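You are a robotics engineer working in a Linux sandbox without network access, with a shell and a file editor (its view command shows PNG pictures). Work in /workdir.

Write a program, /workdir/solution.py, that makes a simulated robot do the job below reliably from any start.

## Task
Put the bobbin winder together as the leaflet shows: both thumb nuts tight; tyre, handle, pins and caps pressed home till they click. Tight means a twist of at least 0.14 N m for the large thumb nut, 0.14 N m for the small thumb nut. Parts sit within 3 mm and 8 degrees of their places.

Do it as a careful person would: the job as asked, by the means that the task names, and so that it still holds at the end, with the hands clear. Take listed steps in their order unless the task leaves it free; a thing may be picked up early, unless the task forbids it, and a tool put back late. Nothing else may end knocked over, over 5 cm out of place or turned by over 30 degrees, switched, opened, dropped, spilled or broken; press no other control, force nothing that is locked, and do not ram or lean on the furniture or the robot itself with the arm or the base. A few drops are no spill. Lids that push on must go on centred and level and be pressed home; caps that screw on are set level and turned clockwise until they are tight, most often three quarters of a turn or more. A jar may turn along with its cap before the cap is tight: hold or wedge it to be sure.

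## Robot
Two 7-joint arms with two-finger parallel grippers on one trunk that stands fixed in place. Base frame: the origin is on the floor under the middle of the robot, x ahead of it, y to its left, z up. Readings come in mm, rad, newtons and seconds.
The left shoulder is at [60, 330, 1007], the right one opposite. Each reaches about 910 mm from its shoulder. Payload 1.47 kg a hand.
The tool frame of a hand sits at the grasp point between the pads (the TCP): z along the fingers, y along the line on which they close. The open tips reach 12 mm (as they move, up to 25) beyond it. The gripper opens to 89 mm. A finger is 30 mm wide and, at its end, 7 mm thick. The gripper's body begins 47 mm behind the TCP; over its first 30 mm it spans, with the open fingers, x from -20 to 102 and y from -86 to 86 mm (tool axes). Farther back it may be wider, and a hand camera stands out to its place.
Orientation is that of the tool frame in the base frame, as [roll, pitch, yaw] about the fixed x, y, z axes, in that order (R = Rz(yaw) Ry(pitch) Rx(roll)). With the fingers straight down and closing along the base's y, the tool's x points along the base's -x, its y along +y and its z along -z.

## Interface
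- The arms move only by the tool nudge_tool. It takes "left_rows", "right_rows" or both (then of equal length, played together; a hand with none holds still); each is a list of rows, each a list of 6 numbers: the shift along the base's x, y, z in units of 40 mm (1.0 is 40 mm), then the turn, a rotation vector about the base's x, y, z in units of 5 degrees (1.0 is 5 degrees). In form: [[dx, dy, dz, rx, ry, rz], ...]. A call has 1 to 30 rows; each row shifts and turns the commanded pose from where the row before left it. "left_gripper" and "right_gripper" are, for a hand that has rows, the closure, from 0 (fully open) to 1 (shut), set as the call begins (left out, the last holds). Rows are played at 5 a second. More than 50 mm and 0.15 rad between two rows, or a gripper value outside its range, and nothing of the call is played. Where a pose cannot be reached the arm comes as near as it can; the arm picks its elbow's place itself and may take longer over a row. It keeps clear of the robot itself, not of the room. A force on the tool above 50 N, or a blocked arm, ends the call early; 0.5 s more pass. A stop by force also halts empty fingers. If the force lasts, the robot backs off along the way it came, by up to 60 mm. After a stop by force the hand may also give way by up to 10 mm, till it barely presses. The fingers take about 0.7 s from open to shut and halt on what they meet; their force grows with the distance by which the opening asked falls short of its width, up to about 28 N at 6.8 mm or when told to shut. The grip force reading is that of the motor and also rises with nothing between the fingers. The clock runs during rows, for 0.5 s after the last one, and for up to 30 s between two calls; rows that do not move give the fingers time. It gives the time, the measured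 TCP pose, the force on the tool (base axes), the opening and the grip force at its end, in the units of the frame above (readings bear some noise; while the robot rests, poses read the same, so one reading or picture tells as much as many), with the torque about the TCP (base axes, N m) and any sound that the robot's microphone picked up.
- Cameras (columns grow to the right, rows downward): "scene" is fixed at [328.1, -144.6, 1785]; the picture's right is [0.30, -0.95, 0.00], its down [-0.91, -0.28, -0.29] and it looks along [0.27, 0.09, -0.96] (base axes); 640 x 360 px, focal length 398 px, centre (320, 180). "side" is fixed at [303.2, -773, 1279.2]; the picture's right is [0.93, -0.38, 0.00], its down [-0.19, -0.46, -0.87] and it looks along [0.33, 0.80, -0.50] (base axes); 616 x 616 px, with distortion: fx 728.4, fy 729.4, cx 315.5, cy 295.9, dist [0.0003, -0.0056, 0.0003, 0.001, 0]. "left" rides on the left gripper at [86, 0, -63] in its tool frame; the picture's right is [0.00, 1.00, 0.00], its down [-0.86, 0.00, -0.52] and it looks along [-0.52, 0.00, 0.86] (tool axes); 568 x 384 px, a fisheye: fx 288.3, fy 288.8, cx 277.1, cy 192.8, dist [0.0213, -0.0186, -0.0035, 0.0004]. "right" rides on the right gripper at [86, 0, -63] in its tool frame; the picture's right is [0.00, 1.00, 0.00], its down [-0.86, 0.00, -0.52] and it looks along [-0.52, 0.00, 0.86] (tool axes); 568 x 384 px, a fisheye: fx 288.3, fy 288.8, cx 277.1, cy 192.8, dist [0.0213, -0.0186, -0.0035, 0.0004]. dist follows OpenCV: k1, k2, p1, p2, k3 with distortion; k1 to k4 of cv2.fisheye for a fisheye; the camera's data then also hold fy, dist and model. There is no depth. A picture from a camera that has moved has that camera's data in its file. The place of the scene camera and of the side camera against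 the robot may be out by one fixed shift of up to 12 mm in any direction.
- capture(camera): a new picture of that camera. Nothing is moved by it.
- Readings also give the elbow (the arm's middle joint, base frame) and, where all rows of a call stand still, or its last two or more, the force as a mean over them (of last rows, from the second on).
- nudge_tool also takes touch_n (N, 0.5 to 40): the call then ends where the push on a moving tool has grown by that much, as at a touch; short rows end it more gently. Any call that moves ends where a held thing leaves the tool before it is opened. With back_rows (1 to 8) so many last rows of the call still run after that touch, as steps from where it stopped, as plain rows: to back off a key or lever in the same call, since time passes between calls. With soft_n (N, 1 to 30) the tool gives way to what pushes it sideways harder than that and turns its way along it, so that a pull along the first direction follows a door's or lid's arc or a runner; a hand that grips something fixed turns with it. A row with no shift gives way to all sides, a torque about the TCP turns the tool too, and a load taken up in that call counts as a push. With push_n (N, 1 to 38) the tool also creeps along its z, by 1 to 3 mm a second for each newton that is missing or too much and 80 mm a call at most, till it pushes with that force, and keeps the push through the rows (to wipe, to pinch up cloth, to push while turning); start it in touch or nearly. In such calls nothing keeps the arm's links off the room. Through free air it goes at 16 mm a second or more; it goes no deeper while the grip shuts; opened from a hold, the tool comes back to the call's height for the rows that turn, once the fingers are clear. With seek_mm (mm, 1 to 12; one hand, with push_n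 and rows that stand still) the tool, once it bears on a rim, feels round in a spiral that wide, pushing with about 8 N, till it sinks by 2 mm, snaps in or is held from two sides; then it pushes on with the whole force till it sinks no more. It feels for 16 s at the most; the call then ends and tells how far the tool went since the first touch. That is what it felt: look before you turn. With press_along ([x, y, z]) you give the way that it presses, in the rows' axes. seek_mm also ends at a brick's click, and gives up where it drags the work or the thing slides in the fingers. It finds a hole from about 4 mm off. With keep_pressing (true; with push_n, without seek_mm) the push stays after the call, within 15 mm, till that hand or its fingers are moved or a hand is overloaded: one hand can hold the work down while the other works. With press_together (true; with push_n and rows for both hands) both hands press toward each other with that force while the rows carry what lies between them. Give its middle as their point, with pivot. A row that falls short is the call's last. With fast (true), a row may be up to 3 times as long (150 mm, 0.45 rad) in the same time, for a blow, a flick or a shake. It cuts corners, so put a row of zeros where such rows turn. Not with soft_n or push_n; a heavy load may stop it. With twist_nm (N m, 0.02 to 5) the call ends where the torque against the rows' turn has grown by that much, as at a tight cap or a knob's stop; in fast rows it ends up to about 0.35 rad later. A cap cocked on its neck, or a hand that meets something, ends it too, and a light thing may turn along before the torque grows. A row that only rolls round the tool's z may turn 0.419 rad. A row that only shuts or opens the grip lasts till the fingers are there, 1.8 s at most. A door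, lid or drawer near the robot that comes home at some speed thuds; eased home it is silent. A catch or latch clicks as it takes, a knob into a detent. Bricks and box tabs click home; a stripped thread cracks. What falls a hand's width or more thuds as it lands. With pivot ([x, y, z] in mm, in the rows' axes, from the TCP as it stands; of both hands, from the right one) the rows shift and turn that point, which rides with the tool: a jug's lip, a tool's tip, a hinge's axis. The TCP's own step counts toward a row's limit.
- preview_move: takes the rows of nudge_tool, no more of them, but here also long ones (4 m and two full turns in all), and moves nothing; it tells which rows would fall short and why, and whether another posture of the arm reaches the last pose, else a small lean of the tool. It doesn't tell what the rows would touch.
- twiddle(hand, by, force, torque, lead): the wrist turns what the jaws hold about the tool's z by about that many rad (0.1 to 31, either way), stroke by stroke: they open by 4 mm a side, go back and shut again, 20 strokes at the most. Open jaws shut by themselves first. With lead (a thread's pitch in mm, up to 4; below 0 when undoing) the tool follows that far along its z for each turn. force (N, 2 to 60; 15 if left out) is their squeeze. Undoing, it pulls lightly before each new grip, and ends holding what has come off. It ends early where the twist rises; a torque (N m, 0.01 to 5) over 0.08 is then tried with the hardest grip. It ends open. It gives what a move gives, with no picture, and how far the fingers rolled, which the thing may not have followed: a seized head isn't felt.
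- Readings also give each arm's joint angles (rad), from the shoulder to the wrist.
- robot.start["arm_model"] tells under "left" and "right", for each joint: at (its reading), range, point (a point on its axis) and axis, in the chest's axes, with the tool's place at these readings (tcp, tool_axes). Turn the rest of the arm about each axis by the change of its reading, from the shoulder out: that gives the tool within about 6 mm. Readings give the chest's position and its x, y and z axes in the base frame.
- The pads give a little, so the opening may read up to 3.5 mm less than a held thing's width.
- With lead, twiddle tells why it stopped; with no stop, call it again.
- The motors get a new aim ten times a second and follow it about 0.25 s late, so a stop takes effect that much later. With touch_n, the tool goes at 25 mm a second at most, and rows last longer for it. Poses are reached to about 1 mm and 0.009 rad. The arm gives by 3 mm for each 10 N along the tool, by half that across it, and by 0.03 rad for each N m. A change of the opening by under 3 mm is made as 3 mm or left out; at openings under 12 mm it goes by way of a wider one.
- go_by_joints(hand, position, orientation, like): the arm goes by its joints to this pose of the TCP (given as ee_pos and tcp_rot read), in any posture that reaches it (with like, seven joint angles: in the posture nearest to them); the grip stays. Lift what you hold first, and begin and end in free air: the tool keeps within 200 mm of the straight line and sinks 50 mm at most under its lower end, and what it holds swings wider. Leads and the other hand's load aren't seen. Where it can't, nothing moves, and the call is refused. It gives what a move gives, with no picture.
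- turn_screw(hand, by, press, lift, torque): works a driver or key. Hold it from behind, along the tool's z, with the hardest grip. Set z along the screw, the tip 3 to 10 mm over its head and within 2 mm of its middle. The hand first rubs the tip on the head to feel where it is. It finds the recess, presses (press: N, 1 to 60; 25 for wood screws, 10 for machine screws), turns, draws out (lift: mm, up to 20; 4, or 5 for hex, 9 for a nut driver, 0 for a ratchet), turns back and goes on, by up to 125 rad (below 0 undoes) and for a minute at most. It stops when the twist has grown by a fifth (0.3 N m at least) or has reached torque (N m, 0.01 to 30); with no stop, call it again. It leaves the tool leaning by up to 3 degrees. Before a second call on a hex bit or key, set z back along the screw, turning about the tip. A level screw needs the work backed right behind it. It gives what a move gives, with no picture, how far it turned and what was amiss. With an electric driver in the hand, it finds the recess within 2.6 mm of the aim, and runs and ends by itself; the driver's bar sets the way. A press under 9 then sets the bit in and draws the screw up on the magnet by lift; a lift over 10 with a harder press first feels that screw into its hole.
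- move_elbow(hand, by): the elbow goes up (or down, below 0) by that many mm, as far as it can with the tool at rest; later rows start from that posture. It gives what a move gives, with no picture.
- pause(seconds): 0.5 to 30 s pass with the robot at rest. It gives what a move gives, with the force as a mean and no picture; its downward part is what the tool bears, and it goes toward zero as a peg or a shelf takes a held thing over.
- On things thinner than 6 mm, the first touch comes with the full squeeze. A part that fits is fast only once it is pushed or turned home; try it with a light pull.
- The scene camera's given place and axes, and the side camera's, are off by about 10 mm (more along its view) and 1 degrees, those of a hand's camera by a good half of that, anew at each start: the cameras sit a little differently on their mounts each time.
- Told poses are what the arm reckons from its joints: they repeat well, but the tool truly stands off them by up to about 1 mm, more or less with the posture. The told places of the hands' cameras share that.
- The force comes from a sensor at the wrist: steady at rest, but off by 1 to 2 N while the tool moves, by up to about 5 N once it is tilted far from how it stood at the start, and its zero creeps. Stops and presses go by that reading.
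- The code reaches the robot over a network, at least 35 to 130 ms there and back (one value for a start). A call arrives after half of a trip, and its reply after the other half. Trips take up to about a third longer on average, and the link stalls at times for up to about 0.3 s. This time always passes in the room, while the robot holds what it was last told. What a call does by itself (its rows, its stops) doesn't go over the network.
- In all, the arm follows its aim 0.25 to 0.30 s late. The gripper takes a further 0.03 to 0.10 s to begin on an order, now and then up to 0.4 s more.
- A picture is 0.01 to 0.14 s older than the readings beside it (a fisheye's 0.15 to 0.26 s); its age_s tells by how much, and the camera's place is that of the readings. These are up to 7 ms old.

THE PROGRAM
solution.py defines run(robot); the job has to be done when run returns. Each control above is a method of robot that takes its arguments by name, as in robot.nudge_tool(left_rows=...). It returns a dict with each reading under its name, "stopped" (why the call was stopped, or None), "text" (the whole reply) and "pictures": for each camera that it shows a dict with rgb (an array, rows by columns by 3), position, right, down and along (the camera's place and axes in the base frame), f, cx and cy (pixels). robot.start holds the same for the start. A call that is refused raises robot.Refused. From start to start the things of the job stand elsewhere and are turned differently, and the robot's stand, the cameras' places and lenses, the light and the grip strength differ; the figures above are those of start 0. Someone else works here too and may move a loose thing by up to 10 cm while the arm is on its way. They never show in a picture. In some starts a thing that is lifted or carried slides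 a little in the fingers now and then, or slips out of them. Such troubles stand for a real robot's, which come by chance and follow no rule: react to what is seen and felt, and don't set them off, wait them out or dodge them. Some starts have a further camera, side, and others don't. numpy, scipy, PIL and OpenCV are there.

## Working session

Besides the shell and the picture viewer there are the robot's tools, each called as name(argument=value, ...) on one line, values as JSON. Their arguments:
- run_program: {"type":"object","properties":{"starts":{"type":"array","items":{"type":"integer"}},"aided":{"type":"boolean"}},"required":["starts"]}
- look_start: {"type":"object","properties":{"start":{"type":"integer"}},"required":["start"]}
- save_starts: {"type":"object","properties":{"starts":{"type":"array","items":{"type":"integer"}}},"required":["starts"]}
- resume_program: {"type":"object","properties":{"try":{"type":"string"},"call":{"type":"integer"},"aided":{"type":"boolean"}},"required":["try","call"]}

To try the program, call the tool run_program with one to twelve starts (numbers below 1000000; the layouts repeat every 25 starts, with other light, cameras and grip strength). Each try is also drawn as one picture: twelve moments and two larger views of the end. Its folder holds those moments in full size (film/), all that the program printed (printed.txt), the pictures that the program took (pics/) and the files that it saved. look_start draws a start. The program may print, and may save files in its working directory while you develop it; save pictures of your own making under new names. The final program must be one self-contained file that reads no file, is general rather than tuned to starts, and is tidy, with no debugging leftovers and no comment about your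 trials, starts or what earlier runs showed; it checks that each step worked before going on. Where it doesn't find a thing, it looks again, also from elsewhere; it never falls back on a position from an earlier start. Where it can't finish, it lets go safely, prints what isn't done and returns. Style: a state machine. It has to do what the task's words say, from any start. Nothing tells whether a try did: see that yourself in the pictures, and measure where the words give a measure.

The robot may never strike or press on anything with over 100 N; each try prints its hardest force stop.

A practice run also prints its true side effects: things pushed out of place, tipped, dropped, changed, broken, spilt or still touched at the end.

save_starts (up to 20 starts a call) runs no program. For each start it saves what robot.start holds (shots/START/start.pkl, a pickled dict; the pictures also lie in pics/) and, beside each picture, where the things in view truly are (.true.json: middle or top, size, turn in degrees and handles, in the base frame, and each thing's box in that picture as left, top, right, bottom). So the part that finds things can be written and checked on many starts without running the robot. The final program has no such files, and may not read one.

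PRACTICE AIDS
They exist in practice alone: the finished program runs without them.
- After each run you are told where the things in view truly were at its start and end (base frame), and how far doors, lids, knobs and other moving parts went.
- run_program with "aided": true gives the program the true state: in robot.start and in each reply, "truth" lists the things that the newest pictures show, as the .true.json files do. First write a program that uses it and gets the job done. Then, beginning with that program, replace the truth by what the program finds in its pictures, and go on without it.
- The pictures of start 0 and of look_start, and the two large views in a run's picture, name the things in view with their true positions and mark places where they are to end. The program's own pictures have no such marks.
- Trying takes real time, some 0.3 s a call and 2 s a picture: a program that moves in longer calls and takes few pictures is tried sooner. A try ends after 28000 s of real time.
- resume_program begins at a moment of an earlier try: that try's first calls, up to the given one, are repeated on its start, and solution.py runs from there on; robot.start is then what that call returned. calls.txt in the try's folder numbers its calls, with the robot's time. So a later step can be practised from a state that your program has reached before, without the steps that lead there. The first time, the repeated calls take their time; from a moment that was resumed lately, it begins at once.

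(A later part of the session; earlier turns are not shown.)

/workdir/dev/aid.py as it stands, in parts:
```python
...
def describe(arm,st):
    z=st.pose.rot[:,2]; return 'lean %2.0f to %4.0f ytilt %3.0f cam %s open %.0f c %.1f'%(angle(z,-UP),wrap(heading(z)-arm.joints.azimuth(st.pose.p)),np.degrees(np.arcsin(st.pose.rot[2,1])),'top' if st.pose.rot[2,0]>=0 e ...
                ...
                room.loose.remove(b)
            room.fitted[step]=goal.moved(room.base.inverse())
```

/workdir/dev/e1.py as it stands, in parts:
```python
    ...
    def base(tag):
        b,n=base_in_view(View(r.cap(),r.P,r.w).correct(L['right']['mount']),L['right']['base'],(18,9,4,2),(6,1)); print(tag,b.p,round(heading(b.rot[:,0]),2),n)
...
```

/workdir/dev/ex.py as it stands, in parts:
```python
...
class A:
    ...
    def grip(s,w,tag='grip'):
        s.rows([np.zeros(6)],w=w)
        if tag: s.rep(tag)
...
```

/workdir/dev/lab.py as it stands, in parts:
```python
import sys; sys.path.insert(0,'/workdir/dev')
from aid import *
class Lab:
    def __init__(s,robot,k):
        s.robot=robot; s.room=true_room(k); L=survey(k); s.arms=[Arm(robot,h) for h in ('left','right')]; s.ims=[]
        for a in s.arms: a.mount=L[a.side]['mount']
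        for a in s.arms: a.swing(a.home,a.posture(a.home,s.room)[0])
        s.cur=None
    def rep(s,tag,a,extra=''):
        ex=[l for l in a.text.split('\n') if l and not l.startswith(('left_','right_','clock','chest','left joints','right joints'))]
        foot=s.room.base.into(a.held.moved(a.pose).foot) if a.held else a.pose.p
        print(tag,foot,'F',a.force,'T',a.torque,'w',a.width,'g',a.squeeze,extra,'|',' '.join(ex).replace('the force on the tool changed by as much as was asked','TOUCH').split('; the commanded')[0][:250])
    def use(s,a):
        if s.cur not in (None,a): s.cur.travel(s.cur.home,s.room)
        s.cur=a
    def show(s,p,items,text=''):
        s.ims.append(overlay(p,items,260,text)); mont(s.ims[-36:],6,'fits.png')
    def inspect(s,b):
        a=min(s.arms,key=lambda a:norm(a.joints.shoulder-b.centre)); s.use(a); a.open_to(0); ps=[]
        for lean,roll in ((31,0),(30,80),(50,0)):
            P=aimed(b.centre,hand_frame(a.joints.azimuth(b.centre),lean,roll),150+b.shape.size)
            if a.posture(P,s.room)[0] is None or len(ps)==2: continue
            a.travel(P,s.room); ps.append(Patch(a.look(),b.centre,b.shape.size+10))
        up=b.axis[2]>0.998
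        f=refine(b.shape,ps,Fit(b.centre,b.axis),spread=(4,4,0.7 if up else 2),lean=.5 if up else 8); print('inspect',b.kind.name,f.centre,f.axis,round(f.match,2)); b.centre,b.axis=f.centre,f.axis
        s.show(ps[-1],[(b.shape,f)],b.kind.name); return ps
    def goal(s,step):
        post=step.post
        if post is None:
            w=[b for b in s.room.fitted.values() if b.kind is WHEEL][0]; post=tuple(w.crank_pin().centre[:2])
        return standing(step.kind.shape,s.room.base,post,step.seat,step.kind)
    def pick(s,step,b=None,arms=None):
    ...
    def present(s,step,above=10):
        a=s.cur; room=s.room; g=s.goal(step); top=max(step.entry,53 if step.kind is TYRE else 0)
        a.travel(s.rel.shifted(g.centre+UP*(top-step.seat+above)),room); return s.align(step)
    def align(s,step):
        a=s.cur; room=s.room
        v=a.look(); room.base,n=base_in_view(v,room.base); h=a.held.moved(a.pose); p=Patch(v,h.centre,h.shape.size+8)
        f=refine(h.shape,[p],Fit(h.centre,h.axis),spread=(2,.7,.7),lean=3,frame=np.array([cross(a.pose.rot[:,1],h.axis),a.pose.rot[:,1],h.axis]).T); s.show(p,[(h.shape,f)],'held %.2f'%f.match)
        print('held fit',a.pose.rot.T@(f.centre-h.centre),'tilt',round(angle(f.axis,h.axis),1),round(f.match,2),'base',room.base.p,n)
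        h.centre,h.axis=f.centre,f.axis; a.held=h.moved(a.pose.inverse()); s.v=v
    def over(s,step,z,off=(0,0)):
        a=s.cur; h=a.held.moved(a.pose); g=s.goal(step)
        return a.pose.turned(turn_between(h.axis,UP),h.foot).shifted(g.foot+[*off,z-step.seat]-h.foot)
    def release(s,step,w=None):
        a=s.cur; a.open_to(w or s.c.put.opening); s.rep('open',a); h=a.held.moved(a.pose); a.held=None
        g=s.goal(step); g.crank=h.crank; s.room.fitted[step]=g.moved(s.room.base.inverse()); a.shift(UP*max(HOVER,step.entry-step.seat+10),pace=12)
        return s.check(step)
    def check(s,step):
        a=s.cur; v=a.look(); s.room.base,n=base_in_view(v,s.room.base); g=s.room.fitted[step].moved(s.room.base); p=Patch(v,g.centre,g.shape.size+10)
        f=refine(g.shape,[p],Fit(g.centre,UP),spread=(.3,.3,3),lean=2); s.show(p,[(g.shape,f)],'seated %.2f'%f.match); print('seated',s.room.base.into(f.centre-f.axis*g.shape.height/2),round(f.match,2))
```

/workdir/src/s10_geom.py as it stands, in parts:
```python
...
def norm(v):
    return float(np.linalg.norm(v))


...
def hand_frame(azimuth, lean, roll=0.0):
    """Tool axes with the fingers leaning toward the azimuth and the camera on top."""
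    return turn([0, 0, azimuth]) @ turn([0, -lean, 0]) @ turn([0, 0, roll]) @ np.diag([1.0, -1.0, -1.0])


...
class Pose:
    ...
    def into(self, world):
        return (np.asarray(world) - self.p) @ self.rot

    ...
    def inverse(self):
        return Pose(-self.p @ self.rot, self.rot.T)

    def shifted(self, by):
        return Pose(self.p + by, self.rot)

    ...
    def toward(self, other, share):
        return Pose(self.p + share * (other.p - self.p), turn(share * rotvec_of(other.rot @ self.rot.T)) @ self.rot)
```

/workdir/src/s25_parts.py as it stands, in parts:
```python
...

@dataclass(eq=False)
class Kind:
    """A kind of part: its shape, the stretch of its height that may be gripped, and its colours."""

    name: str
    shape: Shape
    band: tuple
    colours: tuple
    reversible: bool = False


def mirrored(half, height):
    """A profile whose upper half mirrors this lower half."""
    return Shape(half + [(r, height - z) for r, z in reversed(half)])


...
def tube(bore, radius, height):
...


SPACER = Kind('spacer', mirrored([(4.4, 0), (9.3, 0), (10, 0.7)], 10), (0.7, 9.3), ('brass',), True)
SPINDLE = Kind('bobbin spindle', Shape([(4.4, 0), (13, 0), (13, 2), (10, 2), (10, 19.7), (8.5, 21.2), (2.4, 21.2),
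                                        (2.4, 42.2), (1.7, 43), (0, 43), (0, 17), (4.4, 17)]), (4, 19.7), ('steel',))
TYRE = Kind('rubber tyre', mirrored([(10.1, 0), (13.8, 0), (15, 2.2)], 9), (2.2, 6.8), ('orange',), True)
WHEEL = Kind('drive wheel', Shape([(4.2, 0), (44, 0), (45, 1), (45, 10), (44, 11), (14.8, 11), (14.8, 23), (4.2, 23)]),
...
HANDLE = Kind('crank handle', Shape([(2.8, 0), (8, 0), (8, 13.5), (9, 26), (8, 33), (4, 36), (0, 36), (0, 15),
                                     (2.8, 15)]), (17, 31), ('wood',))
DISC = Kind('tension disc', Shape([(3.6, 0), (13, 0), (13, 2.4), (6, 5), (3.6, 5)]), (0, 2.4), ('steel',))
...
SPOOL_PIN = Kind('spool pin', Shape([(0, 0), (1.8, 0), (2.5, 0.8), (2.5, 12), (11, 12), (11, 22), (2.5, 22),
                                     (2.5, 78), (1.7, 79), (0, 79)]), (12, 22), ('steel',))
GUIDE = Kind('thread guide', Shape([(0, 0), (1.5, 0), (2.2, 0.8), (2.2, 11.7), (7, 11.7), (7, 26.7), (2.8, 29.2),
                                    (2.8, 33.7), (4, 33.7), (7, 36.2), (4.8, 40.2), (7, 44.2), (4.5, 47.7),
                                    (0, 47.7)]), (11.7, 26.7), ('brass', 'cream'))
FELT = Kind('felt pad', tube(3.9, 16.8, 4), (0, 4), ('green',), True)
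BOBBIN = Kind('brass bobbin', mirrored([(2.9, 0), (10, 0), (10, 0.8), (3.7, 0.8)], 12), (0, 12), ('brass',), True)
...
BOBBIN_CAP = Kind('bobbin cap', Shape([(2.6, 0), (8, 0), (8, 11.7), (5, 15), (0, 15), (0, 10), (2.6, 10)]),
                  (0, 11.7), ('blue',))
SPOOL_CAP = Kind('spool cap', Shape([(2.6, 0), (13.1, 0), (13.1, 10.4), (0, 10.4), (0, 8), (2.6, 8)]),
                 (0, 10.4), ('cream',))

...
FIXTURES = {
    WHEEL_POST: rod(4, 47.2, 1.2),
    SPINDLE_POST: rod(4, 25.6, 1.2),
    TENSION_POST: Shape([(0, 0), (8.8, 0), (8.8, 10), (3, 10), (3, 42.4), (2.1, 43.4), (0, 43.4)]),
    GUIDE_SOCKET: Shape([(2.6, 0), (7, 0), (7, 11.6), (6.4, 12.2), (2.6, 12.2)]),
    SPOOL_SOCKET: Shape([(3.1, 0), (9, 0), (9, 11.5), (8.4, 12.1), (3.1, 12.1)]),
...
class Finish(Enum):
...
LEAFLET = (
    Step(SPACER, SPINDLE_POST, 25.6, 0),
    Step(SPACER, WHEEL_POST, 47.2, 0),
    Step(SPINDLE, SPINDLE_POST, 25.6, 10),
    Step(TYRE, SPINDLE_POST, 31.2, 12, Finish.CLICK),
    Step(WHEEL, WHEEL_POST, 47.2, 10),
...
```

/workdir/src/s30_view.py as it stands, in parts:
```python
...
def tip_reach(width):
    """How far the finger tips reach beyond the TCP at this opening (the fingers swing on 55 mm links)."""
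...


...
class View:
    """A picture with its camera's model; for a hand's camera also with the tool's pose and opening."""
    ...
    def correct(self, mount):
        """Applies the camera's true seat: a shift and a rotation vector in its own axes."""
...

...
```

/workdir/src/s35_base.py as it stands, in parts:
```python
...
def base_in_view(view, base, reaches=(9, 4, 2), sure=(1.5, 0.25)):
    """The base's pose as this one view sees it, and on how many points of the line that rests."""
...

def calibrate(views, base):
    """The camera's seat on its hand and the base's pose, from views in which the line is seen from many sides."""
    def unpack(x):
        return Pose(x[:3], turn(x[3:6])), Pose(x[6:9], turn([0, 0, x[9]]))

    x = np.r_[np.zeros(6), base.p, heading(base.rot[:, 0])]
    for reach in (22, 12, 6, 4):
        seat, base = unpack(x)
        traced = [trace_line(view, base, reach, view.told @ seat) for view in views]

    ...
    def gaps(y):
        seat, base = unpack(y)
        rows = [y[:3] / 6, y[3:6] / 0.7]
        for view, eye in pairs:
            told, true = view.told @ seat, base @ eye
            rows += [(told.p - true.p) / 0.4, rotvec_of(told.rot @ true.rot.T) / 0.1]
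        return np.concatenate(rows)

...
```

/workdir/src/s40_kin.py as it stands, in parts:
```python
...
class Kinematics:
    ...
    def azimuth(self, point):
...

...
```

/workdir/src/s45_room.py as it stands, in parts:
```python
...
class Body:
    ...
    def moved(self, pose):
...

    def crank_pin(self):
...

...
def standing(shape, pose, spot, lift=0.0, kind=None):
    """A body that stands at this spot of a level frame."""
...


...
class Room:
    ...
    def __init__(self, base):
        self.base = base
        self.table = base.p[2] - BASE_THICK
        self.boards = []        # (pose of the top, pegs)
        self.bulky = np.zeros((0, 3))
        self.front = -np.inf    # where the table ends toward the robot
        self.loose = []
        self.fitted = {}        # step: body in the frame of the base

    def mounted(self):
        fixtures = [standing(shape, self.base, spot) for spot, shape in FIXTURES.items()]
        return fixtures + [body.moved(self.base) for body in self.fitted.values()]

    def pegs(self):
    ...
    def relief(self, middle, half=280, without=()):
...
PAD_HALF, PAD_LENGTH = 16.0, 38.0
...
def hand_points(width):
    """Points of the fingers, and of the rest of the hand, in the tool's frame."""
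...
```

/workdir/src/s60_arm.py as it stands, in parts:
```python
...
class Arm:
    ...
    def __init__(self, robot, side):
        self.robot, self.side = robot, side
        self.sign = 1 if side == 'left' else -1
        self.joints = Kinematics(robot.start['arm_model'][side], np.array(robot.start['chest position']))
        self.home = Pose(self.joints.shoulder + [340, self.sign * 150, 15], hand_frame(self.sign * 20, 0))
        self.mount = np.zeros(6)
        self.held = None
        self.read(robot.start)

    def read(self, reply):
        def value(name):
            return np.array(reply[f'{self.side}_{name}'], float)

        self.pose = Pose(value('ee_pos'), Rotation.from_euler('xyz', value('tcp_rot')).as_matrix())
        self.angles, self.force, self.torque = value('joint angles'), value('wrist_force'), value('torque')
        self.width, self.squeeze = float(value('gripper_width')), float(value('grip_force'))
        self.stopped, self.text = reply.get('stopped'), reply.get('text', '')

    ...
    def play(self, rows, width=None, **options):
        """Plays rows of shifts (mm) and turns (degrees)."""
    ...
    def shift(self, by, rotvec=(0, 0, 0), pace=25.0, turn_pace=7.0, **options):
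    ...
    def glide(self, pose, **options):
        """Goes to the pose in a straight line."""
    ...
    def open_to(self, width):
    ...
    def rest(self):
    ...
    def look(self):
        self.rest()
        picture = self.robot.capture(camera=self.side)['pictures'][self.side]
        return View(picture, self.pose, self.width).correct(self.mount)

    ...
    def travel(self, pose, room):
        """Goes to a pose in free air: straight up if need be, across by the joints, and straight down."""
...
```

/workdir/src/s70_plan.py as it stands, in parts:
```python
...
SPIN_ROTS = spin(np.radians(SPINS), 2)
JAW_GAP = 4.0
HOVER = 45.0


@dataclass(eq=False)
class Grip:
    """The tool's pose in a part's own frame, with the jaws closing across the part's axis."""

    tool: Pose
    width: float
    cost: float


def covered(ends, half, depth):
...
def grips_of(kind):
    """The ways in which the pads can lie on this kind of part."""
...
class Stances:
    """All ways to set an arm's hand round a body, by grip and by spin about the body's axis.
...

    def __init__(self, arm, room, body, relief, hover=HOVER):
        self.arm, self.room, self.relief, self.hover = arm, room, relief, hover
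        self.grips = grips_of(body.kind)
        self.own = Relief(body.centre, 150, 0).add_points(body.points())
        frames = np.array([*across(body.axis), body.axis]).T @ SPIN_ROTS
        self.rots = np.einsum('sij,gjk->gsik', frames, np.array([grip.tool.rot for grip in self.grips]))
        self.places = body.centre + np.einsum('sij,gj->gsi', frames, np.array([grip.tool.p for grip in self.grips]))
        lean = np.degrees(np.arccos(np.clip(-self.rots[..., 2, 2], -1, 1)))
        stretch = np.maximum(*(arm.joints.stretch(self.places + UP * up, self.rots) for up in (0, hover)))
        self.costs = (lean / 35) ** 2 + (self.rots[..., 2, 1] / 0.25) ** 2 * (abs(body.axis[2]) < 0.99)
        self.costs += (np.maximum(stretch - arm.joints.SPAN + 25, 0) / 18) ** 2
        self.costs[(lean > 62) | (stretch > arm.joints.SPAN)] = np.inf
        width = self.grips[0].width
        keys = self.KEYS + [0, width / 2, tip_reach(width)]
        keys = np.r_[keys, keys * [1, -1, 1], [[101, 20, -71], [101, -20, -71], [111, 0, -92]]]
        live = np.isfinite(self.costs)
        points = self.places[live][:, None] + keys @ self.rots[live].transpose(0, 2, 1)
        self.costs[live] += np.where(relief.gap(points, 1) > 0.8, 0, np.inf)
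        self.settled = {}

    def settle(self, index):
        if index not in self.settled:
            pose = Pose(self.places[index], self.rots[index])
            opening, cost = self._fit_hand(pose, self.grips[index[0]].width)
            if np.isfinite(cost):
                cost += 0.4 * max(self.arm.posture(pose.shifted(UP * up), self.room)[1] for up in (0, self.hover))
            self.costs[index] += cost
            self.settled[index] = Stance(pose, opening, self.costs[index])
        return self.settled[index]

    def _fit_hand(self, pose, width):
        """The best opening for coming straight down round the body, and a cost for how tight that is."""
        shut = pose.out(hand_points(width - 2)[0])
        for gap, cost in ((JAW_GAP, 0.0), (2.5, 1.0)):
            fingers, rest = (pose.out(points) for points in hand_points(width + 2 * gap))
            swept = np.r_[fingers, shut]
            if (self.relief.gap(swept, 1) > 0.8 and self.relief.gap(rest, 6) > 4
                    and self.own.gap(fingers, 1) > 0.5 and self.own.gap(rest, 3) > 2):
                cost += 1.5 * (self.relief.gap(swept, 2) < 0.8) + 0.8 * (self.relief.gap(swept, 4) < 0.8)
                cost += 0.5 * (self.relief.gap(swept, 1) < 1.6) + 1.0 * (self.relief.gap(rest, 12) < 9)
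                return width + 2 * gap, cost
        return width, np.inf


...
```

View /workdir/runs/010_start4/fits.png

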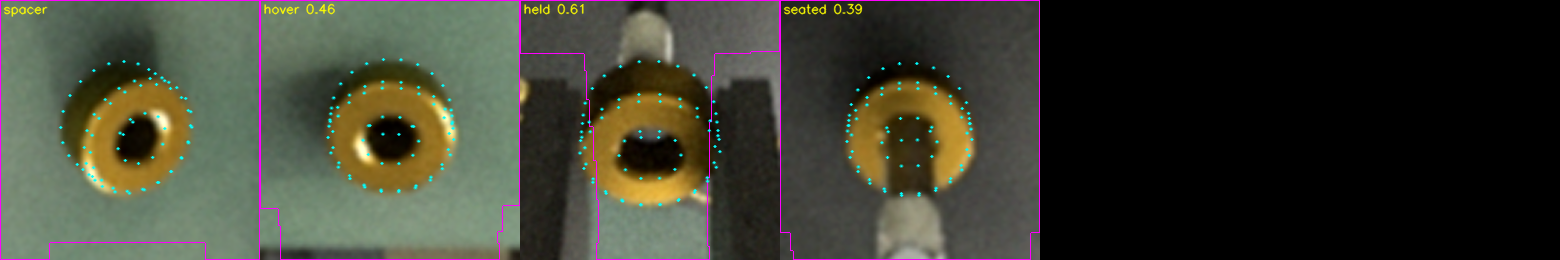

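```bash
cd /workdir && cat >> dev/lab.py <<'EOF'
    def lower(s,step,push=8):
        a=s.cur
        a.glide(s.over(step,step.entry+2.5),pace=6); s.rep('over',a)
        a.shift(-UP*(step.entry+2.5-step.seat+2),pace=1 if step.entry-step.seat<22 else 2,touch_n=4); s.rep('touch',a)
        if s.z()>step.seat+1.2 and (step.finish is Finish.REST or s.z()>step.entry-1.2):
            a.play([STILL]*3,push_n=push,seek_mm=4,press_along=[0,0,-1]); s.rep('seek',a)
    def z(s): return s.room.base.into(s.cur.held.moved(s.cur.pose).foot)[2]
    def press(s,forces=(10,20,30,38)):
        a=s.cur
        for f in forces:
            a.play([STILL]*8,push_n=f,press_along=[0,0,-1]); s.rep('push %d'%f,a)
            if 'click' in a.text: break
    def simple(s,step):
        s.pick(step); s.present(step); s.lower(step)
        if step.finish is Finish.CLICK: s.press()
        s.release(step)
EOF
python - <<'EOF'
p='/workdir/src/s25_parts.py'; s=open(p).read()
s=s.replace("mirrored([(4.4, 0), (9.3, 0), (10, 0.7)], 10), (0.7, 9.3)","tube(4.3, 9.9, 10), (0.7, 9.3)"); open(p,'w').write(s)
EOF
cat > solution.py <<'EOF'
import sys; sys.path.insert(0,'/workdir/dev')
from lab import *
def run(robot):
    s=Lab(robot,4)
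    for step in LEAFLET[:5]: s.simple(step)
    step=LEAFLET[5]; a=s.pick(step); s.present(step); s.lower(step)
    for i in range(4):
        piv=a.held.moved(a.pose).centre-a.pose.p
        a.shift([0,0,0],[0,0,-12],pivot=piv.tolist(),push_n=4,press_along=[0,0,-1],twist_nm=0.15); s.rep('turn',a)
    pickle.dump(dict(room=s.room,held=a.held,side=a.side),open('state.pkl','wb'))
EOF
cat > dev/sum.sh <<'EOF'
#!/bin/bash
cut -c1-${2:-210} /workdir/runs/$1*/printed.txt
EOF
chmod +x dev/sum.sh
```

```text
(no output)
```

run_program(starts=[4], aided=true)

```text
start 4: the program crashed; ended at 162 s after 116 calls; force stops 0; side effects: winder tyre is still touched; picture: runs/011_start4/film.png
truly, at the start (base frame, mm): brass spacer middle [698.0, -404.0, 753.0], turned -134.0 degrees; brass spacer middle [525.0, -239.0, 745.0], turned 9.0 degrees; bobbin spindle middle [564.0, -132.0, 761.0], turned -35.0 degrees; brass bobbin middle [584.0, -469.0, 746.0], turned -96.0 degrees; drive wheel middle [803.0, -390.0, 761.0], turned 39.0 degrees; tension disc middle [602.0, 180.0, 758.0], turned -90.0 degrees; tension disc middle [602.0, 240.0, 758.0], turned -90.0 degrees; tension spring middle [532.0, 229.0, 746.0], turned 179.0 degrees; felt pad middle [677.0, 195.0, 758.0], turned -90.0 degrees; cotton spool middle [772.0, 265.0, 769.0], turned -90.0 degrees; rubber tyre middle [559.0, -389.0, 749.0], turned 59.0 degrees; bobbin cap middle [672.0, -260.0, 755.0], turned -90.0 degrees; large thumb nut middle [619.0, -261.0, 755.0], turned 143.0 degrees; crank handle middle [697.0, -202.0, 757.0], turned 128.0 degrees; small thumb nut middle [722.0, 190.0, 754.0], turned -62.0 degrees; spool pin middle [624.0, 457.0, 748.0], turned 9.0 degrees
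truly, at the end (base frame, mm): brass spacer middle [737.0, -9.0, 761.0], turned -126.0 degrees; brass spacer middle [737.0, -70.0, 761.0], turned 24.0 degrees; bobbin spindle middle [738.0, -9.0, 856.0], turned -38.0 degrees; brass bobbin middle [584.0, -469.0, 746.0], turned -96.0 degrees; drive wheel middle [803.0, -390.0, 761.0], turned 39.0 degrees; tension disc middle [602.0, 180.0, 758.0], turned -90.0 degrees; tension disc middle [602.0, 240.0, 758.0], turned -90.0 degrees; tension spring middle [532.0, 229.0, 746.0], turned 179.0 degrees; felt pad middle [677.0, 195.0, 758.0], turned -90.0 degrees; cotton spool middle [772.0, 265.0, 769.0], turned -90.0 degrees; rubber tyre middle [738.0, -9.0, 841.0], turned -41.0 degrees; bobbin cap middle [672.0, -260.0, 755.0], turned -90.0 degrees; large thumb nut middle [619.0, -261.0, 755.0], turned 143.0 degrees; crank handle middle [695.0, -203.0, 756.0], turned -151.0 degrees; small thumb nut middle [722.0, 190.0, 754.0], turned -62.0 degrees; spool pin middle [624.0, 457.0, 748.0], turned 9.0 degrees
 ] F [-10.2  -3.8  19.8] T [-0.22  0.34 -0.03] w 29.2 g 27.9  | 
push 30 [ 1.44  1.4  11.81] F [-16.8  -5.9  29.8] T [-0.24  0.59  0.01] w 29.2 g 28.5  | 
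push 38 [ 2.57  5.39 -1.8 ] F [-21.7  -4.9  36.5] T [-0.48  0.1  -0.11] w 28.4 g 28.4  | heard: snap
open [ 2.15  5.4  -1.9 ] F [-0.4  1.   0.9] T [-0.18 -0.02 -0.05] w 38.4 g 0.1  | 
seated [ 0.35  0.38 12.  ] 0.49
Traceback (most recent call last):
  File "/workdir/src/s60_arm.py", line 39, in call
    self.read(getattr(self.robot, control)(**arguments))
              ~~~~~~~~~~~~~~~~~~~~~~~~~~~~^^^^^^^^^^^^^
Refused: it found no way there; nothing moved

The above exception was the direct cause of the following exception:

Traceback (most recent call last):
  File "solution.py", line 5, in run
    for step in LEAFLET[:5]: s.simple(step)
                             ~~~~~~~~^^^^^^
  File "/workdir/dev/lab.py", line 75, in simple
    s.pick(step); s.present(step); s.lower(step)
    ~~~~~~^^^^^^
  File "/workdir/dev/lab.py", line 33, in pick
    room=s.room; b=b or [b for b in room.loose if b.kind is step.kind][0]; ps=s.inspect(b); g=s.goal(step)
                                                                              ~~~~~~~~~^^^
  File "/workdir/dev/lab.py", line 23, in inspect
    a.travel(P,s.room); ps.append(Patch(a.look(),b.centre,b.shape.size+10))
    ~~~~~~~~^^^^^^^^^^
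  File "/workdir/src/s60_arm.py", line 101, in travel
    self.swing(stop, angles)
    ~~~~~~~~~~^^^^^^^^^^^^^^
  File "/workdir/src/s60_arm.py", line 59, in swing
    self.call('go_by_joints', hand=self.side, position=pose.p.tolist(), like=angles.tolist(),
    ~~~~~~~~~^^^^^^^^^^^^^^^^^^^^^^^^^^^^^^^^^^^^^^^^^^^^^^^^^^^^^^^^^^^^^^^^^^^^^^^^^^^^^^^^
  File "/workdir/src/s60_arm.py", line 41, in call
    raise Setback(f'the {self.side} arm refused a move: {refusal}') from refusal
s60_arm.Setback: the right arm refused a move: it found no way there; nothing moved
```

```bash
cd /workdir && dev/sum.sh 011 | grep -v "^lifted\|^down\|^over"
```

```text
inspect spacer [ 697.54 -403.2   753.4 ] [-0.  0.  1.] 0.55
right lean 15 to   -1 ytilt   0 cam top open 28 c 0.2 | lean 15 to  -25 ytilt   0 cam top open 28 c 0.5
shut [ -38.18 -393.13   -8.57] F [-0.2  0.8  0.7] T [-0.12 -0.02 -0.02] w 20.0 g 28.1  | 
held fit [-1.21  0.08 -0.25] tilt 2.7 0.49 base [736.67  -9.23 758.14] 103
touch [-0.34  0.64 22.12] F [-1.6  0.3  1.1] T [-0.15  0.08 -0.04] w 20.0 g 27.8  | stopped in row 6 (right hand): TOUCH
seek [-0.65  0.35 -2.1 ] F [-0.3  0.9  1.1] T [-0.15  0.02 -0.04] w 20.0 g 28.1  | the right tool went since the first touch: [-0.9, -0.6, -24.2] stopped in row 3 (right hand): it sank and bears again, or is he
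open [-0.65  0.35 -2.2 ] F [-0.1  0.9  0.7] T [-0.13  0.02 -0.04] w 28.0 g 0.0  | 
seated [0.06 0.52 0.28] 0.34
inspect spacer [ 524.25 -238.66  745.61] [0. 0. 1.] 0.45
right lean 10 to   -4 ytilt  -0 cam top open 28 c 0.1 | lean 10 to    1 ytilt   0 cam top open 28 c 0.1
shut [-211.24 -229.99  -17.73] F [0.1 0.6 0.3] T [-0.12  0.   -0.02] w 19.2 g 27.5  | 
held fit [-0.53  0.43  0.05] tilt 1.6 0.48 base [736.74  -9.27 758.02] 102
touch [ -0.16 -60.19  -1.24] F [0.  0.5 2. ] T [-0.11  0.04 -0.01] w 19.2 g 28.0  | 
open [ -0.16 -60.19  -2.34] F [-0.3  0.7  0.6] T [-0.12 -0.01 -0.02] w 28.4 g 0.0  | 
seated [ -0.07 -59.97  -0.68] 0.43
inspect bobbin spindle [ 563.36 -131.39  763.06] [0. 0. 1.] 0.36
right lean 15 to    1 ytilt  -0 cam top open 28 c 0.2 | lean 15 to   -3 ytilt   0 cam top open 28 c 0.2
shut [-172.96 -122.09  -16.5 ] F [-0.1  0.6  0.5] T [-0.11  0.04 -0.02] w 20.0 g 27.8  | 
held fit [ 0.2  -0.21  0.16] tilt 1.2 0.49 base [736.35  -9.26 758.11] 106
touch [-0.09  0.78  9.94] F [0.1 1.1 1. ] T [-0.17  0.03 -0.04] w 20.0 g 27.8  | stopped in row 21 (right hand): TOUCH
open [-0.14  0.75  9.73] F [0.  0.9 0.6] T [-0.16  0.04 -0.04] w 28.0 g 0.1  | 
seated [0.2  0.8  9.93] 0.56
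inspect rubber tyre [ 558.33 -388.55  750.46] [-0.39  0.05  0.92] 0.69
right lean  7 to   54 ytilt  -6 cam top open 38 c 0.2 | lean 20 to   42 ytilt   0 cam low open 38 c 1.1
shut [-175.42 -379.23  -12.16] F [-0.5  0.6  1.8] T [-0.05 -0.02  0.  ] w 29.2 g 28.0  | 
held fit [ 0.03  0.34 -0.16] tilt 2.2 0.52 base [736.38  -9.47 757.79] 79
touch [ 0.34  0.86 13.1 ] F [-0.3  0.9  1.7] T [-0.18 -0.01 -0.04] w 29.2 g 27.6  | stopped in row 24 (right hand): TOUCH
push 10 [ 0.95  0.98 13.  ] F [-3.5 -0.7 10. ] T [-0.16  0.15 -0.04] w 29.2 g 27.5  | 
push 20 [ 1.25  0.88 12.8 ] F [-10.2  -3.8  19.8] T [-0.22  0.34 -0.03] w 29.2 g 27.9  | 
push 30 [ 1.44  1.4  11.81] F [-16.8  -5.9  29.8] T [-0.24  0.59  0.01] w 29.2 g 28.5  | 
push 38 [ 2.57  5.39 -1.8 ] F [-21.7  -4.9  36.5] T [-0.48  0.1  -0.11] w 28.4 g 28.4  | heard: snap
open [ 2.15  5.4  -1.9 ] F [-0.4  1.   0.9] T [-0.18 -0.02 -0.05] w 38.4 g 0.1  | 
seated [ 0.35  0.38 12.  ] 0.49
Traceback (most recent call last):
  File "/workdir/src/s60_arm.py", line 39, in call
    self.read(getattr(self.robot, control)(**arguments))
              ~~~~~~~~~~~~~~~~~~~~~~~~~~~~^^^^^^^^^^^^^
Refused: it found no way there; nothing moved

The above exception was the direct cause of the following exception:

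Traceback (most recent call last):
  File "solution.py", line 5, in run
    for step in LEAFLET[:5]: s.simple(step)
                             ~~~~~~~~^^^^^^
  File "/workdir/dev/lab.py", line 75, in simple
    s.pick(step); s.present(step); s.lower(step)
    ~~~~~~^^^^^^
  File "/workdir/dev/lab.py", line 33, in pick
    room=s.room; b=b or [b for b in room.loose if b.kind is step.kind][0]; ps=s.inspect(b); g=s.goal(step)
                                                                              ~~~~~~~~~^^^
  File "/workdir/dev/lab.py", line 23, in inspect
    a.travel(P,s.room); ps.append(Patch(a.look(),b.centre,b.shape.size+10))
    ~~~~~~~~^^^^^^^^^^
  File "/workdir/src/s60_arm.py", line 101, in travel
    self.swing(stop, angles)
    ~~~~~~~~~~^^^^^^^^^^^^^^
  File "/workdir/src/s60_arm.py", line 59, in swing
    self.call('go_by_joints', hand=self.side, position=pose.p.tolist(), like=angles.tolist(),
    ~~~~~~~~~^^^^^^^^^^^^^^^^^^^^^^^^^^^^^^^^^^^^^^^^^^^^^^^^^^^^^^^^^^^^^^^^^^^^^^^^^^^^^^^^
  File "/workdir/src/s60_arm.py", line 41, in call
    raise Setback(f'the {self.side} arm refused a move: {refusal}') from refusal
s60_arm.Setback: the right arm refused a move: it found no way there; nothing moved
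```

```bash
cd /workdir && python - <<'EOF'
p='/workdir/src/s35_base.py'; s=open(p).read()
s=s.replace('''def calibrate(views, base):
    """The camera's seat on its hand and the base's pose, from views in which the line is seen from many sides."""''','''def calibrate(views, base, height=None):
    """The camera's seat on its hand and the base's pose, from views in which the line is seen from many sides.

    The views alone tell the base's height poorly, so it may be given as it was felt.
    """''')
s=s.replace("""        rows = [y[:3] / 6, y[3:6] / 0.7]
""","""        rows = [y[:3] / 6, y[3:6] / 0.7, [0 if height is None else (y[8] - height) / 0.1]]
""")
open(p,'w').write(s)
p='/workdir/src/s45_room.py'; s=open(p).read()
s=s.replace('''        self.fitted = {}        # step: body in the frame of the base

    def mounted(self):
        fixtures = [standing(shape, self.base, spot) for spot, shape in FIXTURES.items()]
        return fixtures + [body.moved(self.base) for body in self.fitted.values()]
''','''        self.fixtures = [standing(shape, base, spot) for spot, shape in FIXTURES.items()]
        self.fitted = {}        # step: body

    def mounted(self):
        return self.fixtures + list(self.fitted.values())

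    def move_base(self, base):
        for body in self.mounted():
            vars(body).update(vars(body.moved(base @ self.base.inverse())))
        self.base = base
''')
open(p,'w').write(s)
p='/workdir/src/s60_arm.py'; s=open(p).read()
s=s.replace("""        self.mount = np.zeros(6)
""","""        self.mount = np.zeros(6)
        self.offset = np.zeros(3)   # from this arm's own reckoning to the room's
""").replace("Pose(value('ee_pos'), Rot","Pose(value('ee_pos') + self.offset, Rot").replace("position=pose.p.tolist(), like","position=(pose.p - self.offset).tolist(), like")
s=s.replace("""        return View(picture, self.pose, self.width).correct(self.mount)""","""        picture = {**picture, 'position': picture['position'] + self.offset}
        return View(picture, self.pose, self.width).correct(self.mount)""")
open(p,'w').write(s)
p='/workdir/src/s70_plan.py'; s=open(p).read()
s=s.replace('''    tool: Pose
    width: float
    cost: float
''','''    tool: Pose
    width: float
    cost: float
    gaps: tuple = ((4.0, 0.0), (2.5, 1.0))  # room beside each open jaw, and what it costs to have so little
''').replace("JAW_GAP = 4.0\n","")
s=s.replace('''@dataclass(eq=False)
class Stance:''','''@cache
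def presses_of(kind):
    """Poses with the lower edge of the finger tips a little above the middle of the face that takes the push."""
    height, width = kind.push_face
    point = UP * (height - kind.shape.height / 2 + PRESS_START)
    frames = [(lean, hand_frame(0, lean)) for lean in range(-40, 41, 5)]
    return [Grip(Pose(point - rot @ [-PAD_HALF * np.sign(lean), 0, tip_reach(width)], rot), width, 0.0, ((0.0, 0.0),))
            for lean, rot in frames]


@dataclass(eq=False)
class Stance:''').replace("HOVER = 45.0\n","HOVER = 45.0\nPRESS_START = 4.0\n")
s=s.replace("def __init__(self, arm, room, body, relief, hover=HOVER):","def __init__(self, arm, room, body, relief, grips=None, hover=HOVER):").replace("self.grips = grips_of(body.kind)","self.grips = grips or grips_of(body.kind)")
s=s.replace("self._fit_hand(pose, self.grips[index[0]].width)","self._fit_hand(pose, self.grips[index[0]])").replace("def _fit_hand(self, pose, width):","def _fit_hand(self, pose, grip):")
s=s.replace("""        shut = pose.out(hand_points(width - 2)[0])
        for gap, cost in ((JAW_GAP, 0.0), (2.5, 1.0)):""","""        width = grip.width
        shut = pose.out(hand_points(width)[0])
        for gap, cost in grip.gaps:""")
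s=s.replace('''    def _fit_hand(''','''    def best(self):
        """The cheapest stance, or None."""
        while np.isfinite(self.costs.min()):
            index = np.unravel_index(self.costs.argmin(), self.costs.shape)
            if index in self.settled:
                return self.settled[index]
            self.settle(index)
        return None

    def _fit_hand(''')
open(p,'w').write(s)
p='/workdir/src/s25_parts.py'; s=open(p).read()
s=s.replace("    reversible: bool = False\n","    reversible: bool = False\n    push_face: tuple = None     # height of the face that is pressed, and the opening of the jaws for it\n")
s=s.replace("(2.2, 6.8), ('orange',), True)","(2.2, 6.8), ('orange',), True, (9, 22))").replace("(17, 31), ('wood',))","(17, 31), ('wood',), False, (36, 0))").replace("(12, 22), ('steel',))","(12, 22), ('steel',), False, (22, 9))").replace("('brass', 'cream'))\nFELT","('brass', 'cream'), False, (47.7, 0))\nFELT").replace("(0, 11.7), ('blue',))","(0, 11.7), ('blue',), False, (15, 0))").replace("(0, 10.4), ('cream',))","(0, 10.4), ('cream',), False, (10.4, 0))")
open(p,'w').write(s)
p='/workdir/dev/aid.py'; s=open(p).read()
s=s.replace("goal.moved(room.base.inverse())","goal"); open(p,'w').write(s)
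p='/workdir/dev/lab.py'; s=open(p).read()
s=s.replace("s.room.fitted[step]=g.moved(s.room.base.inverse())","s.room.fitted[step]=g").replace("s.room.base,n=base_in_view(v,s.room.base); g=s.room.fitted[step].moved(s.room.base)","b,n=base_in_view(v,s.room.base); s.room.move_base(b); g=s.room.fitted[step]").replace("room.base,n=base_in_view(v,room.base);","b,n=base_in_view(v,room.base); room.move_base(b);")
s=s.replace("post=tuple(w.crank_pin().centre[:2])","post=tuple(s.room.base.into(w.crank_pin().centre)[:2])")
s=s.replace("s.use(a); a.open_to(0); ps=[]","s.use(a); ps=[]").replace("a.travel(P,s.room); ps.append","a.travel(P,s.room); a.open_to(0); ps.append")
s=s.replace("spread=(2,.7,.7),lean=3","spread=(2,.7,.5),lean=1")
s=s.replace("""        s.cur=None
""","""        s.cur=None
        if 'arm_model' not in robot.start: return
        bases=[]
        for a in s.arms:
            s.use(a); b=L[a.side]['base']; T=b.out([-38,a.sign*15-10,0]); R=hand_frame(a.joints.azimuth(T),15); a.open_to(0); pts=hand_points(0)[0]@R.T; low=pts[pts[:,2].argmin()]*[1,1,1]
            P=Pose(T-low+UP*6,R); a.travel(P.shifted(UP*30),s.room); a.glide(P); a.shift(-UP*10,pace=.5,touch_n=3); a.rest(); z=a.pose.out(hand_points(a.width)[0])[:,2].min()-a.force[2]*0.0
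            for v in L[a.side]['calib']: v.mask=None
            m,b2,ok=calibrate(L[a.side]['calib'],b,z); print(a.side,'felt',round(z,2),a.force,'seen',b.p,'->',b2.p,a.mount[:3],m[:3],ok); a.mount=m; bases.append(b2); a.shift(UP*50)
        mean=bases[0].toward(bases[1],.5); dz=mean.p[2]-s.room.base.p[2]; s.room.move_base(mean); s.room.table+=dz
        for b in s.room.loose: b.centre=b.centre+UP*dz
        s.room.boards=[(t.shifted(UP*dz),p) for t,p in s.room.boards]
        for a,b in zip(s.arms,bases): a.offset=mean.p-b.p; a.rest()
        s.save()
    def save(s):
        pickle.dump(dict(base=s.room.base,table=s.room.table,arms=[(a.mount,a.offset) for a in s.arms]),open('cal.pkl','wb'))
""")
s=s[:s.index("    def press(s")]+'''    def press(s,step):
        room=s.room; b=room.fitted[step]; R=room.relief(b.centre,without=[m for m in room.mounted() if norm((m.centre-b.centre)[:2])<2])
        st,a=min(((st,a) for a in s.arms for st in [Stances(a,room,b,R,presses_of(b.kind)).best()] if st),key=lambda x:x[0].cost+(x[1] is not s.cur)); s.use(a); print('press',a.side,describe(a,st))
        a.travel(st.pose.shifted(UP*HOVER),room); a.open_to(st.opening); c=b.centre.copy(); s.check(step); P=st.pose.shifted(b.centre-c)
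        a.glide(P.shifted(UP*3),pace=10,touch_n=8); a.shift(-UP*10,pace=.7,touch_n=4); z0=a.pose.p[2]; s.rep('contact',a,a.pose.p-P.p); tot=np.zeros(3)
        for i in range(14):
            d=np.r_[0.12*a.force[:2],-min(2.5,(44-a.force[2])/2.5)]; tot+=d; a.shift(d,pace=1.3); s.rep(' p',a,'%s dz %.1f'%(tot,a.pose.p[2]-z0))
            if 'heard' in a.text or a.stopped or a.force[2]>41: break
        a.shift(-tot+UP*2,pace=5); a.shift(UP*HOVER); s.check(step)
    def simple(s,step):
        s.pick(step); s.present(step); s.lower(step); s.release(step)
        if step.finish is Finish.CLICK: s.press(step)
'''
open(p,'w').write(s)
EOF
grep -n "push_face\|False, (" src/s25_parts.py | wc -l
```

```text
6
```

run_program(starts=[4], aided=true)

```text
start 4: the program ran to its end; ended at 286 s after 207 calls; force stops 0; side effects: winder wheel nut is still touched; picture: runs/012_start4/film.png
truly, at the start (base frame, mm): brass spacer middle [698.0, -404.0, 753.0], turned -134.0 degrees; brass spacer middle [525.0, -239.0, 745.0], turned 9.0 degrees; bobbin spindle middle [564.0, -132.0, 761.0], turned -35.0 degrees; brass bobbin middle [584.0, -469.0, 746.0], turned -96.0 degrees; drive wheel middle [803.0, -390.0, 761.0], turned 39.0 degrees; tension disc middle [602.0, 180.0, 758.0], turned -90.0 degrees; tension disc middle [602.0, 240.0, 758.0], turned -90.0 degrees; tension spring middle [532.0, 229.0, 746.0], turned 179.0 degrees; felt pad middle [677.0, 195.0, 758.0], turned -90.0 degrees; cotton spool middle [772.0, 265.0, 769.0], turned -90.0 degrees; rubber tyre middle [559.0, -389.0, 749.0], turned 59.0 degrees; bobbin cap middle [672.0, -260.0, 755.0], turned -90.0 degrees; large thumb nut middle [619.0, -261.0, 755.0], turned 143.0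 degrees; crank handle middle [697.0, -202.0, 757.0], turned 128.0 degrees; small thumb nut middle [722.0, 190.0, 754.0], turned -62.0 degrees; spool pin middle [624.0, 457.0, 748.0], turned 9.0 degrees
truly, at the end (base frame, mm): brass spacer middle [737.0, -9.0, 761.0], turned -120.0 degrees; brass spacer middle [737.0, -70.0, 761.0], turned 24.0 degrees; bobbin spindle middle [737.0, -9.0, 787.0], turned -26.0 degrees; brass bobbin middle [584.0, -469.0, 746.0], turned -96.0 degrees; drive wheel middle [737.0, -70.0, 779.0], turned 91.0 degrees; tension disc middle [602.0, 180.0, 758.0], turned -90.0 degrees; tension disc middle [602.0, 240.0, 758.0], turned -90.0 degrees; tension spring middle [532.0, 229.0, 746.0], turned 179.0 degrees; felt pad middle [677.0, 195.0, 758.0], turned -90.0 degrees; cotton spool middle [772.0, 265.0, 769.0], turned -90.0 degrees; rubber tyre middle [737.0, -9.0, 773.0], turned -153.0 degrees; bobbin cap middle [672.0, -260.0, 755.0], turned -90.0 degrees; large thumb nut middle [737.0, -70.0, 805.0], turned 111.0 degrees; crank handle middle [695.0, -203.0, 756.0], turned -151.0 degrees; small thumb nut middle [722.0, 190.0, 754.0], turned -62.0 degrees; spool pin middle [624.0, 457.0, 748.0], turned 9.0 degrees
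.08 805.52] F [-5.5 -2.5 30.1] T [-0.37  0.27 -0.06] w 24.0 g 4.6 [ -6.07  -1.81 -32.5 ] dz -1.6 | 
 p [742.5   -6.38 804.82] F [-7.3 -3.5 32.7] T [-0.42  0.32 -0.05] w 24.0 g 5.2 [ -6.73  -2.11 -35.  ] dz -2.3 | heard: snap
seated [ 0.12  0.75 14.07] 0.32
inspect drive wheel [ 803.45 -389.66  760.49] [-0.01 -0.    1.  ] 0.53
right lean 15 to  -24 ytilt  -0 cam top open 38 c 0.2 | lean 15 to    1 ytilt   0 cam top open 38 c 0.2
down [ 805.5  -391.28  790.02] F [-0.2  0.7  0.1] T [-0.13 -0.03  0.  ] w 38.0 g 0.1 d [ 0.64 -0.52  0.35] err [-0.11  0.05 -0.36] | 
shut [  67.88 -380.57   -7.43] F [0.6 0.7 0.3] T [-0.13 -0.08 -0.01] w 30.0 g 27.3  | 
lifted [  67.45 -380.43   37.37] F [ 0.1  0.6 -2. ] T [-0.11  0.01 -0.01] w 30.0 g 28.0  | 
held fit [-0.12  0.24  0.08] tilt 0.8 0.48 base [737.26  -9.53 755.99] 92
over [ -0.01 -60.63  49.11] F [-0.5  1.1 -1.6] T [-0.18 -0.05 -0.05] w 30.0 g 28.0  | 
touch [  0.84 -60.32  11.21] F [ 0.   0.5 -1.2] T [-0.1   0.01 -0.02] w 30.0 g 27.8  | stopped in row 21 (right hand): TOUCH
seek [  0.86 -59.95  11.07] F [ 0.2  1.4 -0.8] T [-0.16 -0.02 -0.04] w 30.0 g 27.9  | the right tool went since the first touch: [-1.1, -0.3, 0.0] stopped in row 3 (right hand): it sank and bears again, or is held from two sides
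open [  0.96 -59.95  11.27] F [0.  1.  0.4] T [-0.18  0.02 -0.04] w 37.6 g 0.0  | 
seated [  0.18 -59.89  11.25] 0.47
inspect large thumb nut [ 619.   -260.89  754.34] [-0.  0.  1.] 0.47
right lean 10 to    0 ytilt   0 cam top open 34 c 0.1 | lean 10 to    1 ytilt   0 cam top open 34 c 0.1
down [ 619.4  -260.28  776.72] F [-0.3  0.9  0.2] T [-0.15 -0.03 -0.02] w 34.0 g 0.0 d [ 0.54 -0.01  0.02] err [-0.46  0.55 -0.38] | 
shut [-116.8  -250.7    -9.13] F [-0.3  0.6  0.4] T [-0.16 -0.05 -0.02] w 25.6 g 27.8  | 
lifted [-116.72 -250.49   35.97] F [-0.4  0.5 -0.4] T [-0.1  -0.06 -0.01] w 25.6 g 28.2  | 
held fit [-0.72  0.03 -0.04] tilt 0.0 0.45 base [737.09  -9.81 755.88] 97
over [  0.06 -60.18  50.16] F [-0.1  0.6 -0.1] T [-0.12 -0.01 -0.01] w 25.6 g 27.4  | 
touch [  0.07 -59.94  41.76] F [-0.5  0.7  0.2] T [-0.04 -0.01 -0.01] w 25.6 g 28.4  | stopped in row 9 (right hand): TOUCH
turn [  0.01 -59.94  41.66] F [-2.3 -1.1  4.7] T [-0.09  0.1   0.03] w 25.6 g 28.3  | 
turn [  0.04 -60.03  41.66] F [-1.8  0.1  3.1] T [-0.15  0.05  0.01] w 25.6 g 27.2  | 
turn [  0.03 -60.02  41.56] F [-2.5 -0.4  4.7] T [-0.14  0.08  0.02] w 25.6 g 27.7  | 
turn [ -0.14 -60.19  41.46] F [-1.9 -0.2  2.9] T [-0.16  0.02  0.03] w 25.6 g 28.1  |
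```

```bash
cd /workdir && dev/sum.sh 012 170 | grep -v "^lifted\|^down\|^over\|^shut\|^open\|^inspect\|^right lean"
```

```text
left felt 755.78 [-0.2 -0.2 -0.1] seen [736.65  -9.9  756.96] -> [737.07 -10.07 755.8 ] [ 3.05 -0.46  4.32] [ 3.02 -0.99  5.42] True
right felt 756.34 [-0.3  0.7  0.7] seen [736.14  -9.32 757.89] -> [736.68  -9.11 756.36] [ 1.77  0.79 -2.28] [ 1.83  0.08 -0.83] True
held fit [-1.16 -0.08 -0.3 ] tilt 0.1 0.43 base [736.87  -9.63 756.19] 105
touch [-0.36  0.45 -0.6 ] F [-1.5  0.2  2.9] T [-0.19  0.03 -0.03] w 19.6 g 28.1  | 
seated [ 0.14  0.68 -0.06] 0.34
held fit [-0.47  0.25 -0.09] tilt 0.1 0.41 base [736.77  -9.78 755.9 ] 103
touch [  0.68 -59.82  -0.1 ] F [-0.4  0.9  1.4] T [-0.16 -0.04 -0.03] w 19.2 g 28.4  | stopped in row 26 (right hand): TOUCH
seated [ -0.11 -60.     0.36] 0.4
held fit [0.87 0.13 0.26] tilt 0.5 0.48 base [736.81  -9.51 756.18] 97
touch [0.69 0.47 9.7 ] F [-0.2  0.7  0.8] T [-0.12  0.01 -0.02] w 20.0 g 27.9  | stopped in row 21 (right hand): TOUCH
seated [0.29 0.76 9.55] 0.54
held fit [ 0.89 -0.45 -0.29] tilt 0.7 0.47 base [736.98  -9.74 756.11] 129
touch [ 0.45  0.8  28.74] F [-0.2  0.7  0.5] T [-0.17  0.   -0.04] w 29.6 g 28.3  | stopped in row 8 (right hand): TOUCH
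seated [ 0.15  0.69 12.53] 0.15
press right lean 20 to   -3 ytilt  -0 cam top open 22 c 0.3
seated [-0.    0.56 14.35] 0.23
contact [743.    -6.38 807.12] F [-0.2  1.   1.5] T [-0.18  0.02 -0.05] w 22.4 g 1.0 [-0.02  0.32 -3.06] | stopped in row 15 (right hand): TOUCH
 p [743.1   -6.38 806.92] F [-1.   0.6  3.4] T [-0.18  0.05 -0.05] w 22.4 g 0.1 [-0.02  0.12 -2.5 ] dz -0.2 | 
 p [743.1   -6.38 806.82] F [-0.8  0.5  6.1] T [-0.19  0.08 -0.05] w 22.4 g 0.0 [-0.14  0.19 -5.  ] dz -0.3 | 
 p [743.1   -6.38 806.62] F [-2.  -0.1  8.3] T [-0.22  0.11 -0.05] w 22.4 g 0.1 [-0.24  0.25 -7.5 ] dz -0.5 | 
 p [743.2   -6.28 806.32] F [-3.3 -0.7 10.5] T [-0.23  0.17 -0.05] w 22.4 g 0.8 [ -0.48   0.24 -10.  ] dz -0.8 | 
 p [743.3   -6.18 806.22] F [-5.  -1.4 13. ] T [-0.26  0.21 -0.06] w 22.8 g 0.8 [ -0.88   0.16 -12.5 ] dz -0.9 | 
 p [743.2   -6.18 806.12] F [-4.8 -1.4 15.6] T [-0.28  0.22 -0.06] w 22.8 g 1.8 [ -1.48  -0.01 -15.  ] dz -1.0 | 
 p [743.2   -6.28 806.12] F [-4.6 -1.8 17.1] T [-0.27  0.21 -0.05] w 22.8 g 2.2 [ -2.05  -0.18 -17.5 ] dz -1.0 | 
 p [743.2   -6.18 806.02] F [-6.7 -2.5 20.5] T [-0.32  0.28 -0.06] w 23.2 g 2.3 [ -2.6  -0.4 -20. ] dz -1.1 | 
 p [743.1   -6.18 806.02] F [-6.3 -2.5 22. ] T [-0.32  0.26 -0.05] w 23.2 g 2.5 [ -3.41  -0.7  -22.5 ] dz -1.1 | 
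 p [743.    -6.18 805.92] F [-5.1 -2.  23.7] T [-0.34  0.24 -0.06] w 23.2 g 3.2 [ -4.16  -1.   -25.  ] dz -1.2 | 
 p [742.9   -6.18 805.82] F [-4.8 -2.1 26.5] T [-0.34  0.24 -0.05] w 23.6 g 3.4 [ -4.78  -1.24 -27.5 ] dz -1.3 | 
 p [742.9   -6.08 805.82] F [-6.  -2.7 28.8] T [-0.38  0.28 -0.06] w 23.6 g 4.2 [ -5.35  -1.49 -30.  ] dz -1.3 | 
 p [742.7   -6.08 805.52] F [-5.5 -2.5 30.1] T [-0.37  0.27 -0.06] w 24.0 g 4.6 [ -6.07  -1.81 -32.5 ] dz -1.6 | 
 p [742.5   -6.38 804.82] F [-7.3 -3.5 32.7] T [-0.42  0.32 -0.05] w 24.0 g 5.2 [ -6.73  -2.11 -35.  ] dz -2.3 | heard: snap
seated [ 0.12  0.75 14.07] 0.32
held fit [-0.12  0.24  0.08] tilt 0.8 0.48 base [737.26  -9.53 755.99] 92
touch [  0.84 -60.32  11.21] F [ 0.   0.5 -1.2] T [-0.1   0.01 -0.02] w 30.0 g 27.8  | stopped in row 21 (right hand): TOUCH
seek [  0.86 -59.95  11.07] F [ 0.2  1.4 -0.8] T [-0.16 -0.02 -0.04] w 30.0 g 27.9  | the right tool went since the first touch: [-1.1, -0.3, 0.0] stopped in row 3 (right
seated [  0.18 -59.89  11.25] 0.47
held fit [-0.72  0.03 -0.04] tilt 0.0 0.45 base [737.09  -9.81 755.88] 97
touch [  0.07 -59.94  41.76] F [-0.5  0.7  0.2] T [-0.04 -0.01 -0.01] w 25.6 g 28.4  | stopped in row 9 (right hand): TOUCH
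turn [  0.01 -59.94  41.66] F [-2.3 -1.1  4.7] T [-0.09  0.1   0.03] w 25.6 g 28.3  | 
turn [  0.04 -60.03  41.66] F [-1.8  0.1  3.1] T [-0.15  0.05  0.01] w 25.6 g 27.2  | 
turn [  0.03 -60.02  41.56] F [-2.5 -0.4  4.7] T [-0.14  0.08  0.02] w 25.6 g 27.7  | 
turn [ -0.14 -60.19  41.46] F [-1.9 -0.2  2.9] T [-0.16  0.02  0.03] w 25.6 g 28.1  | 
```

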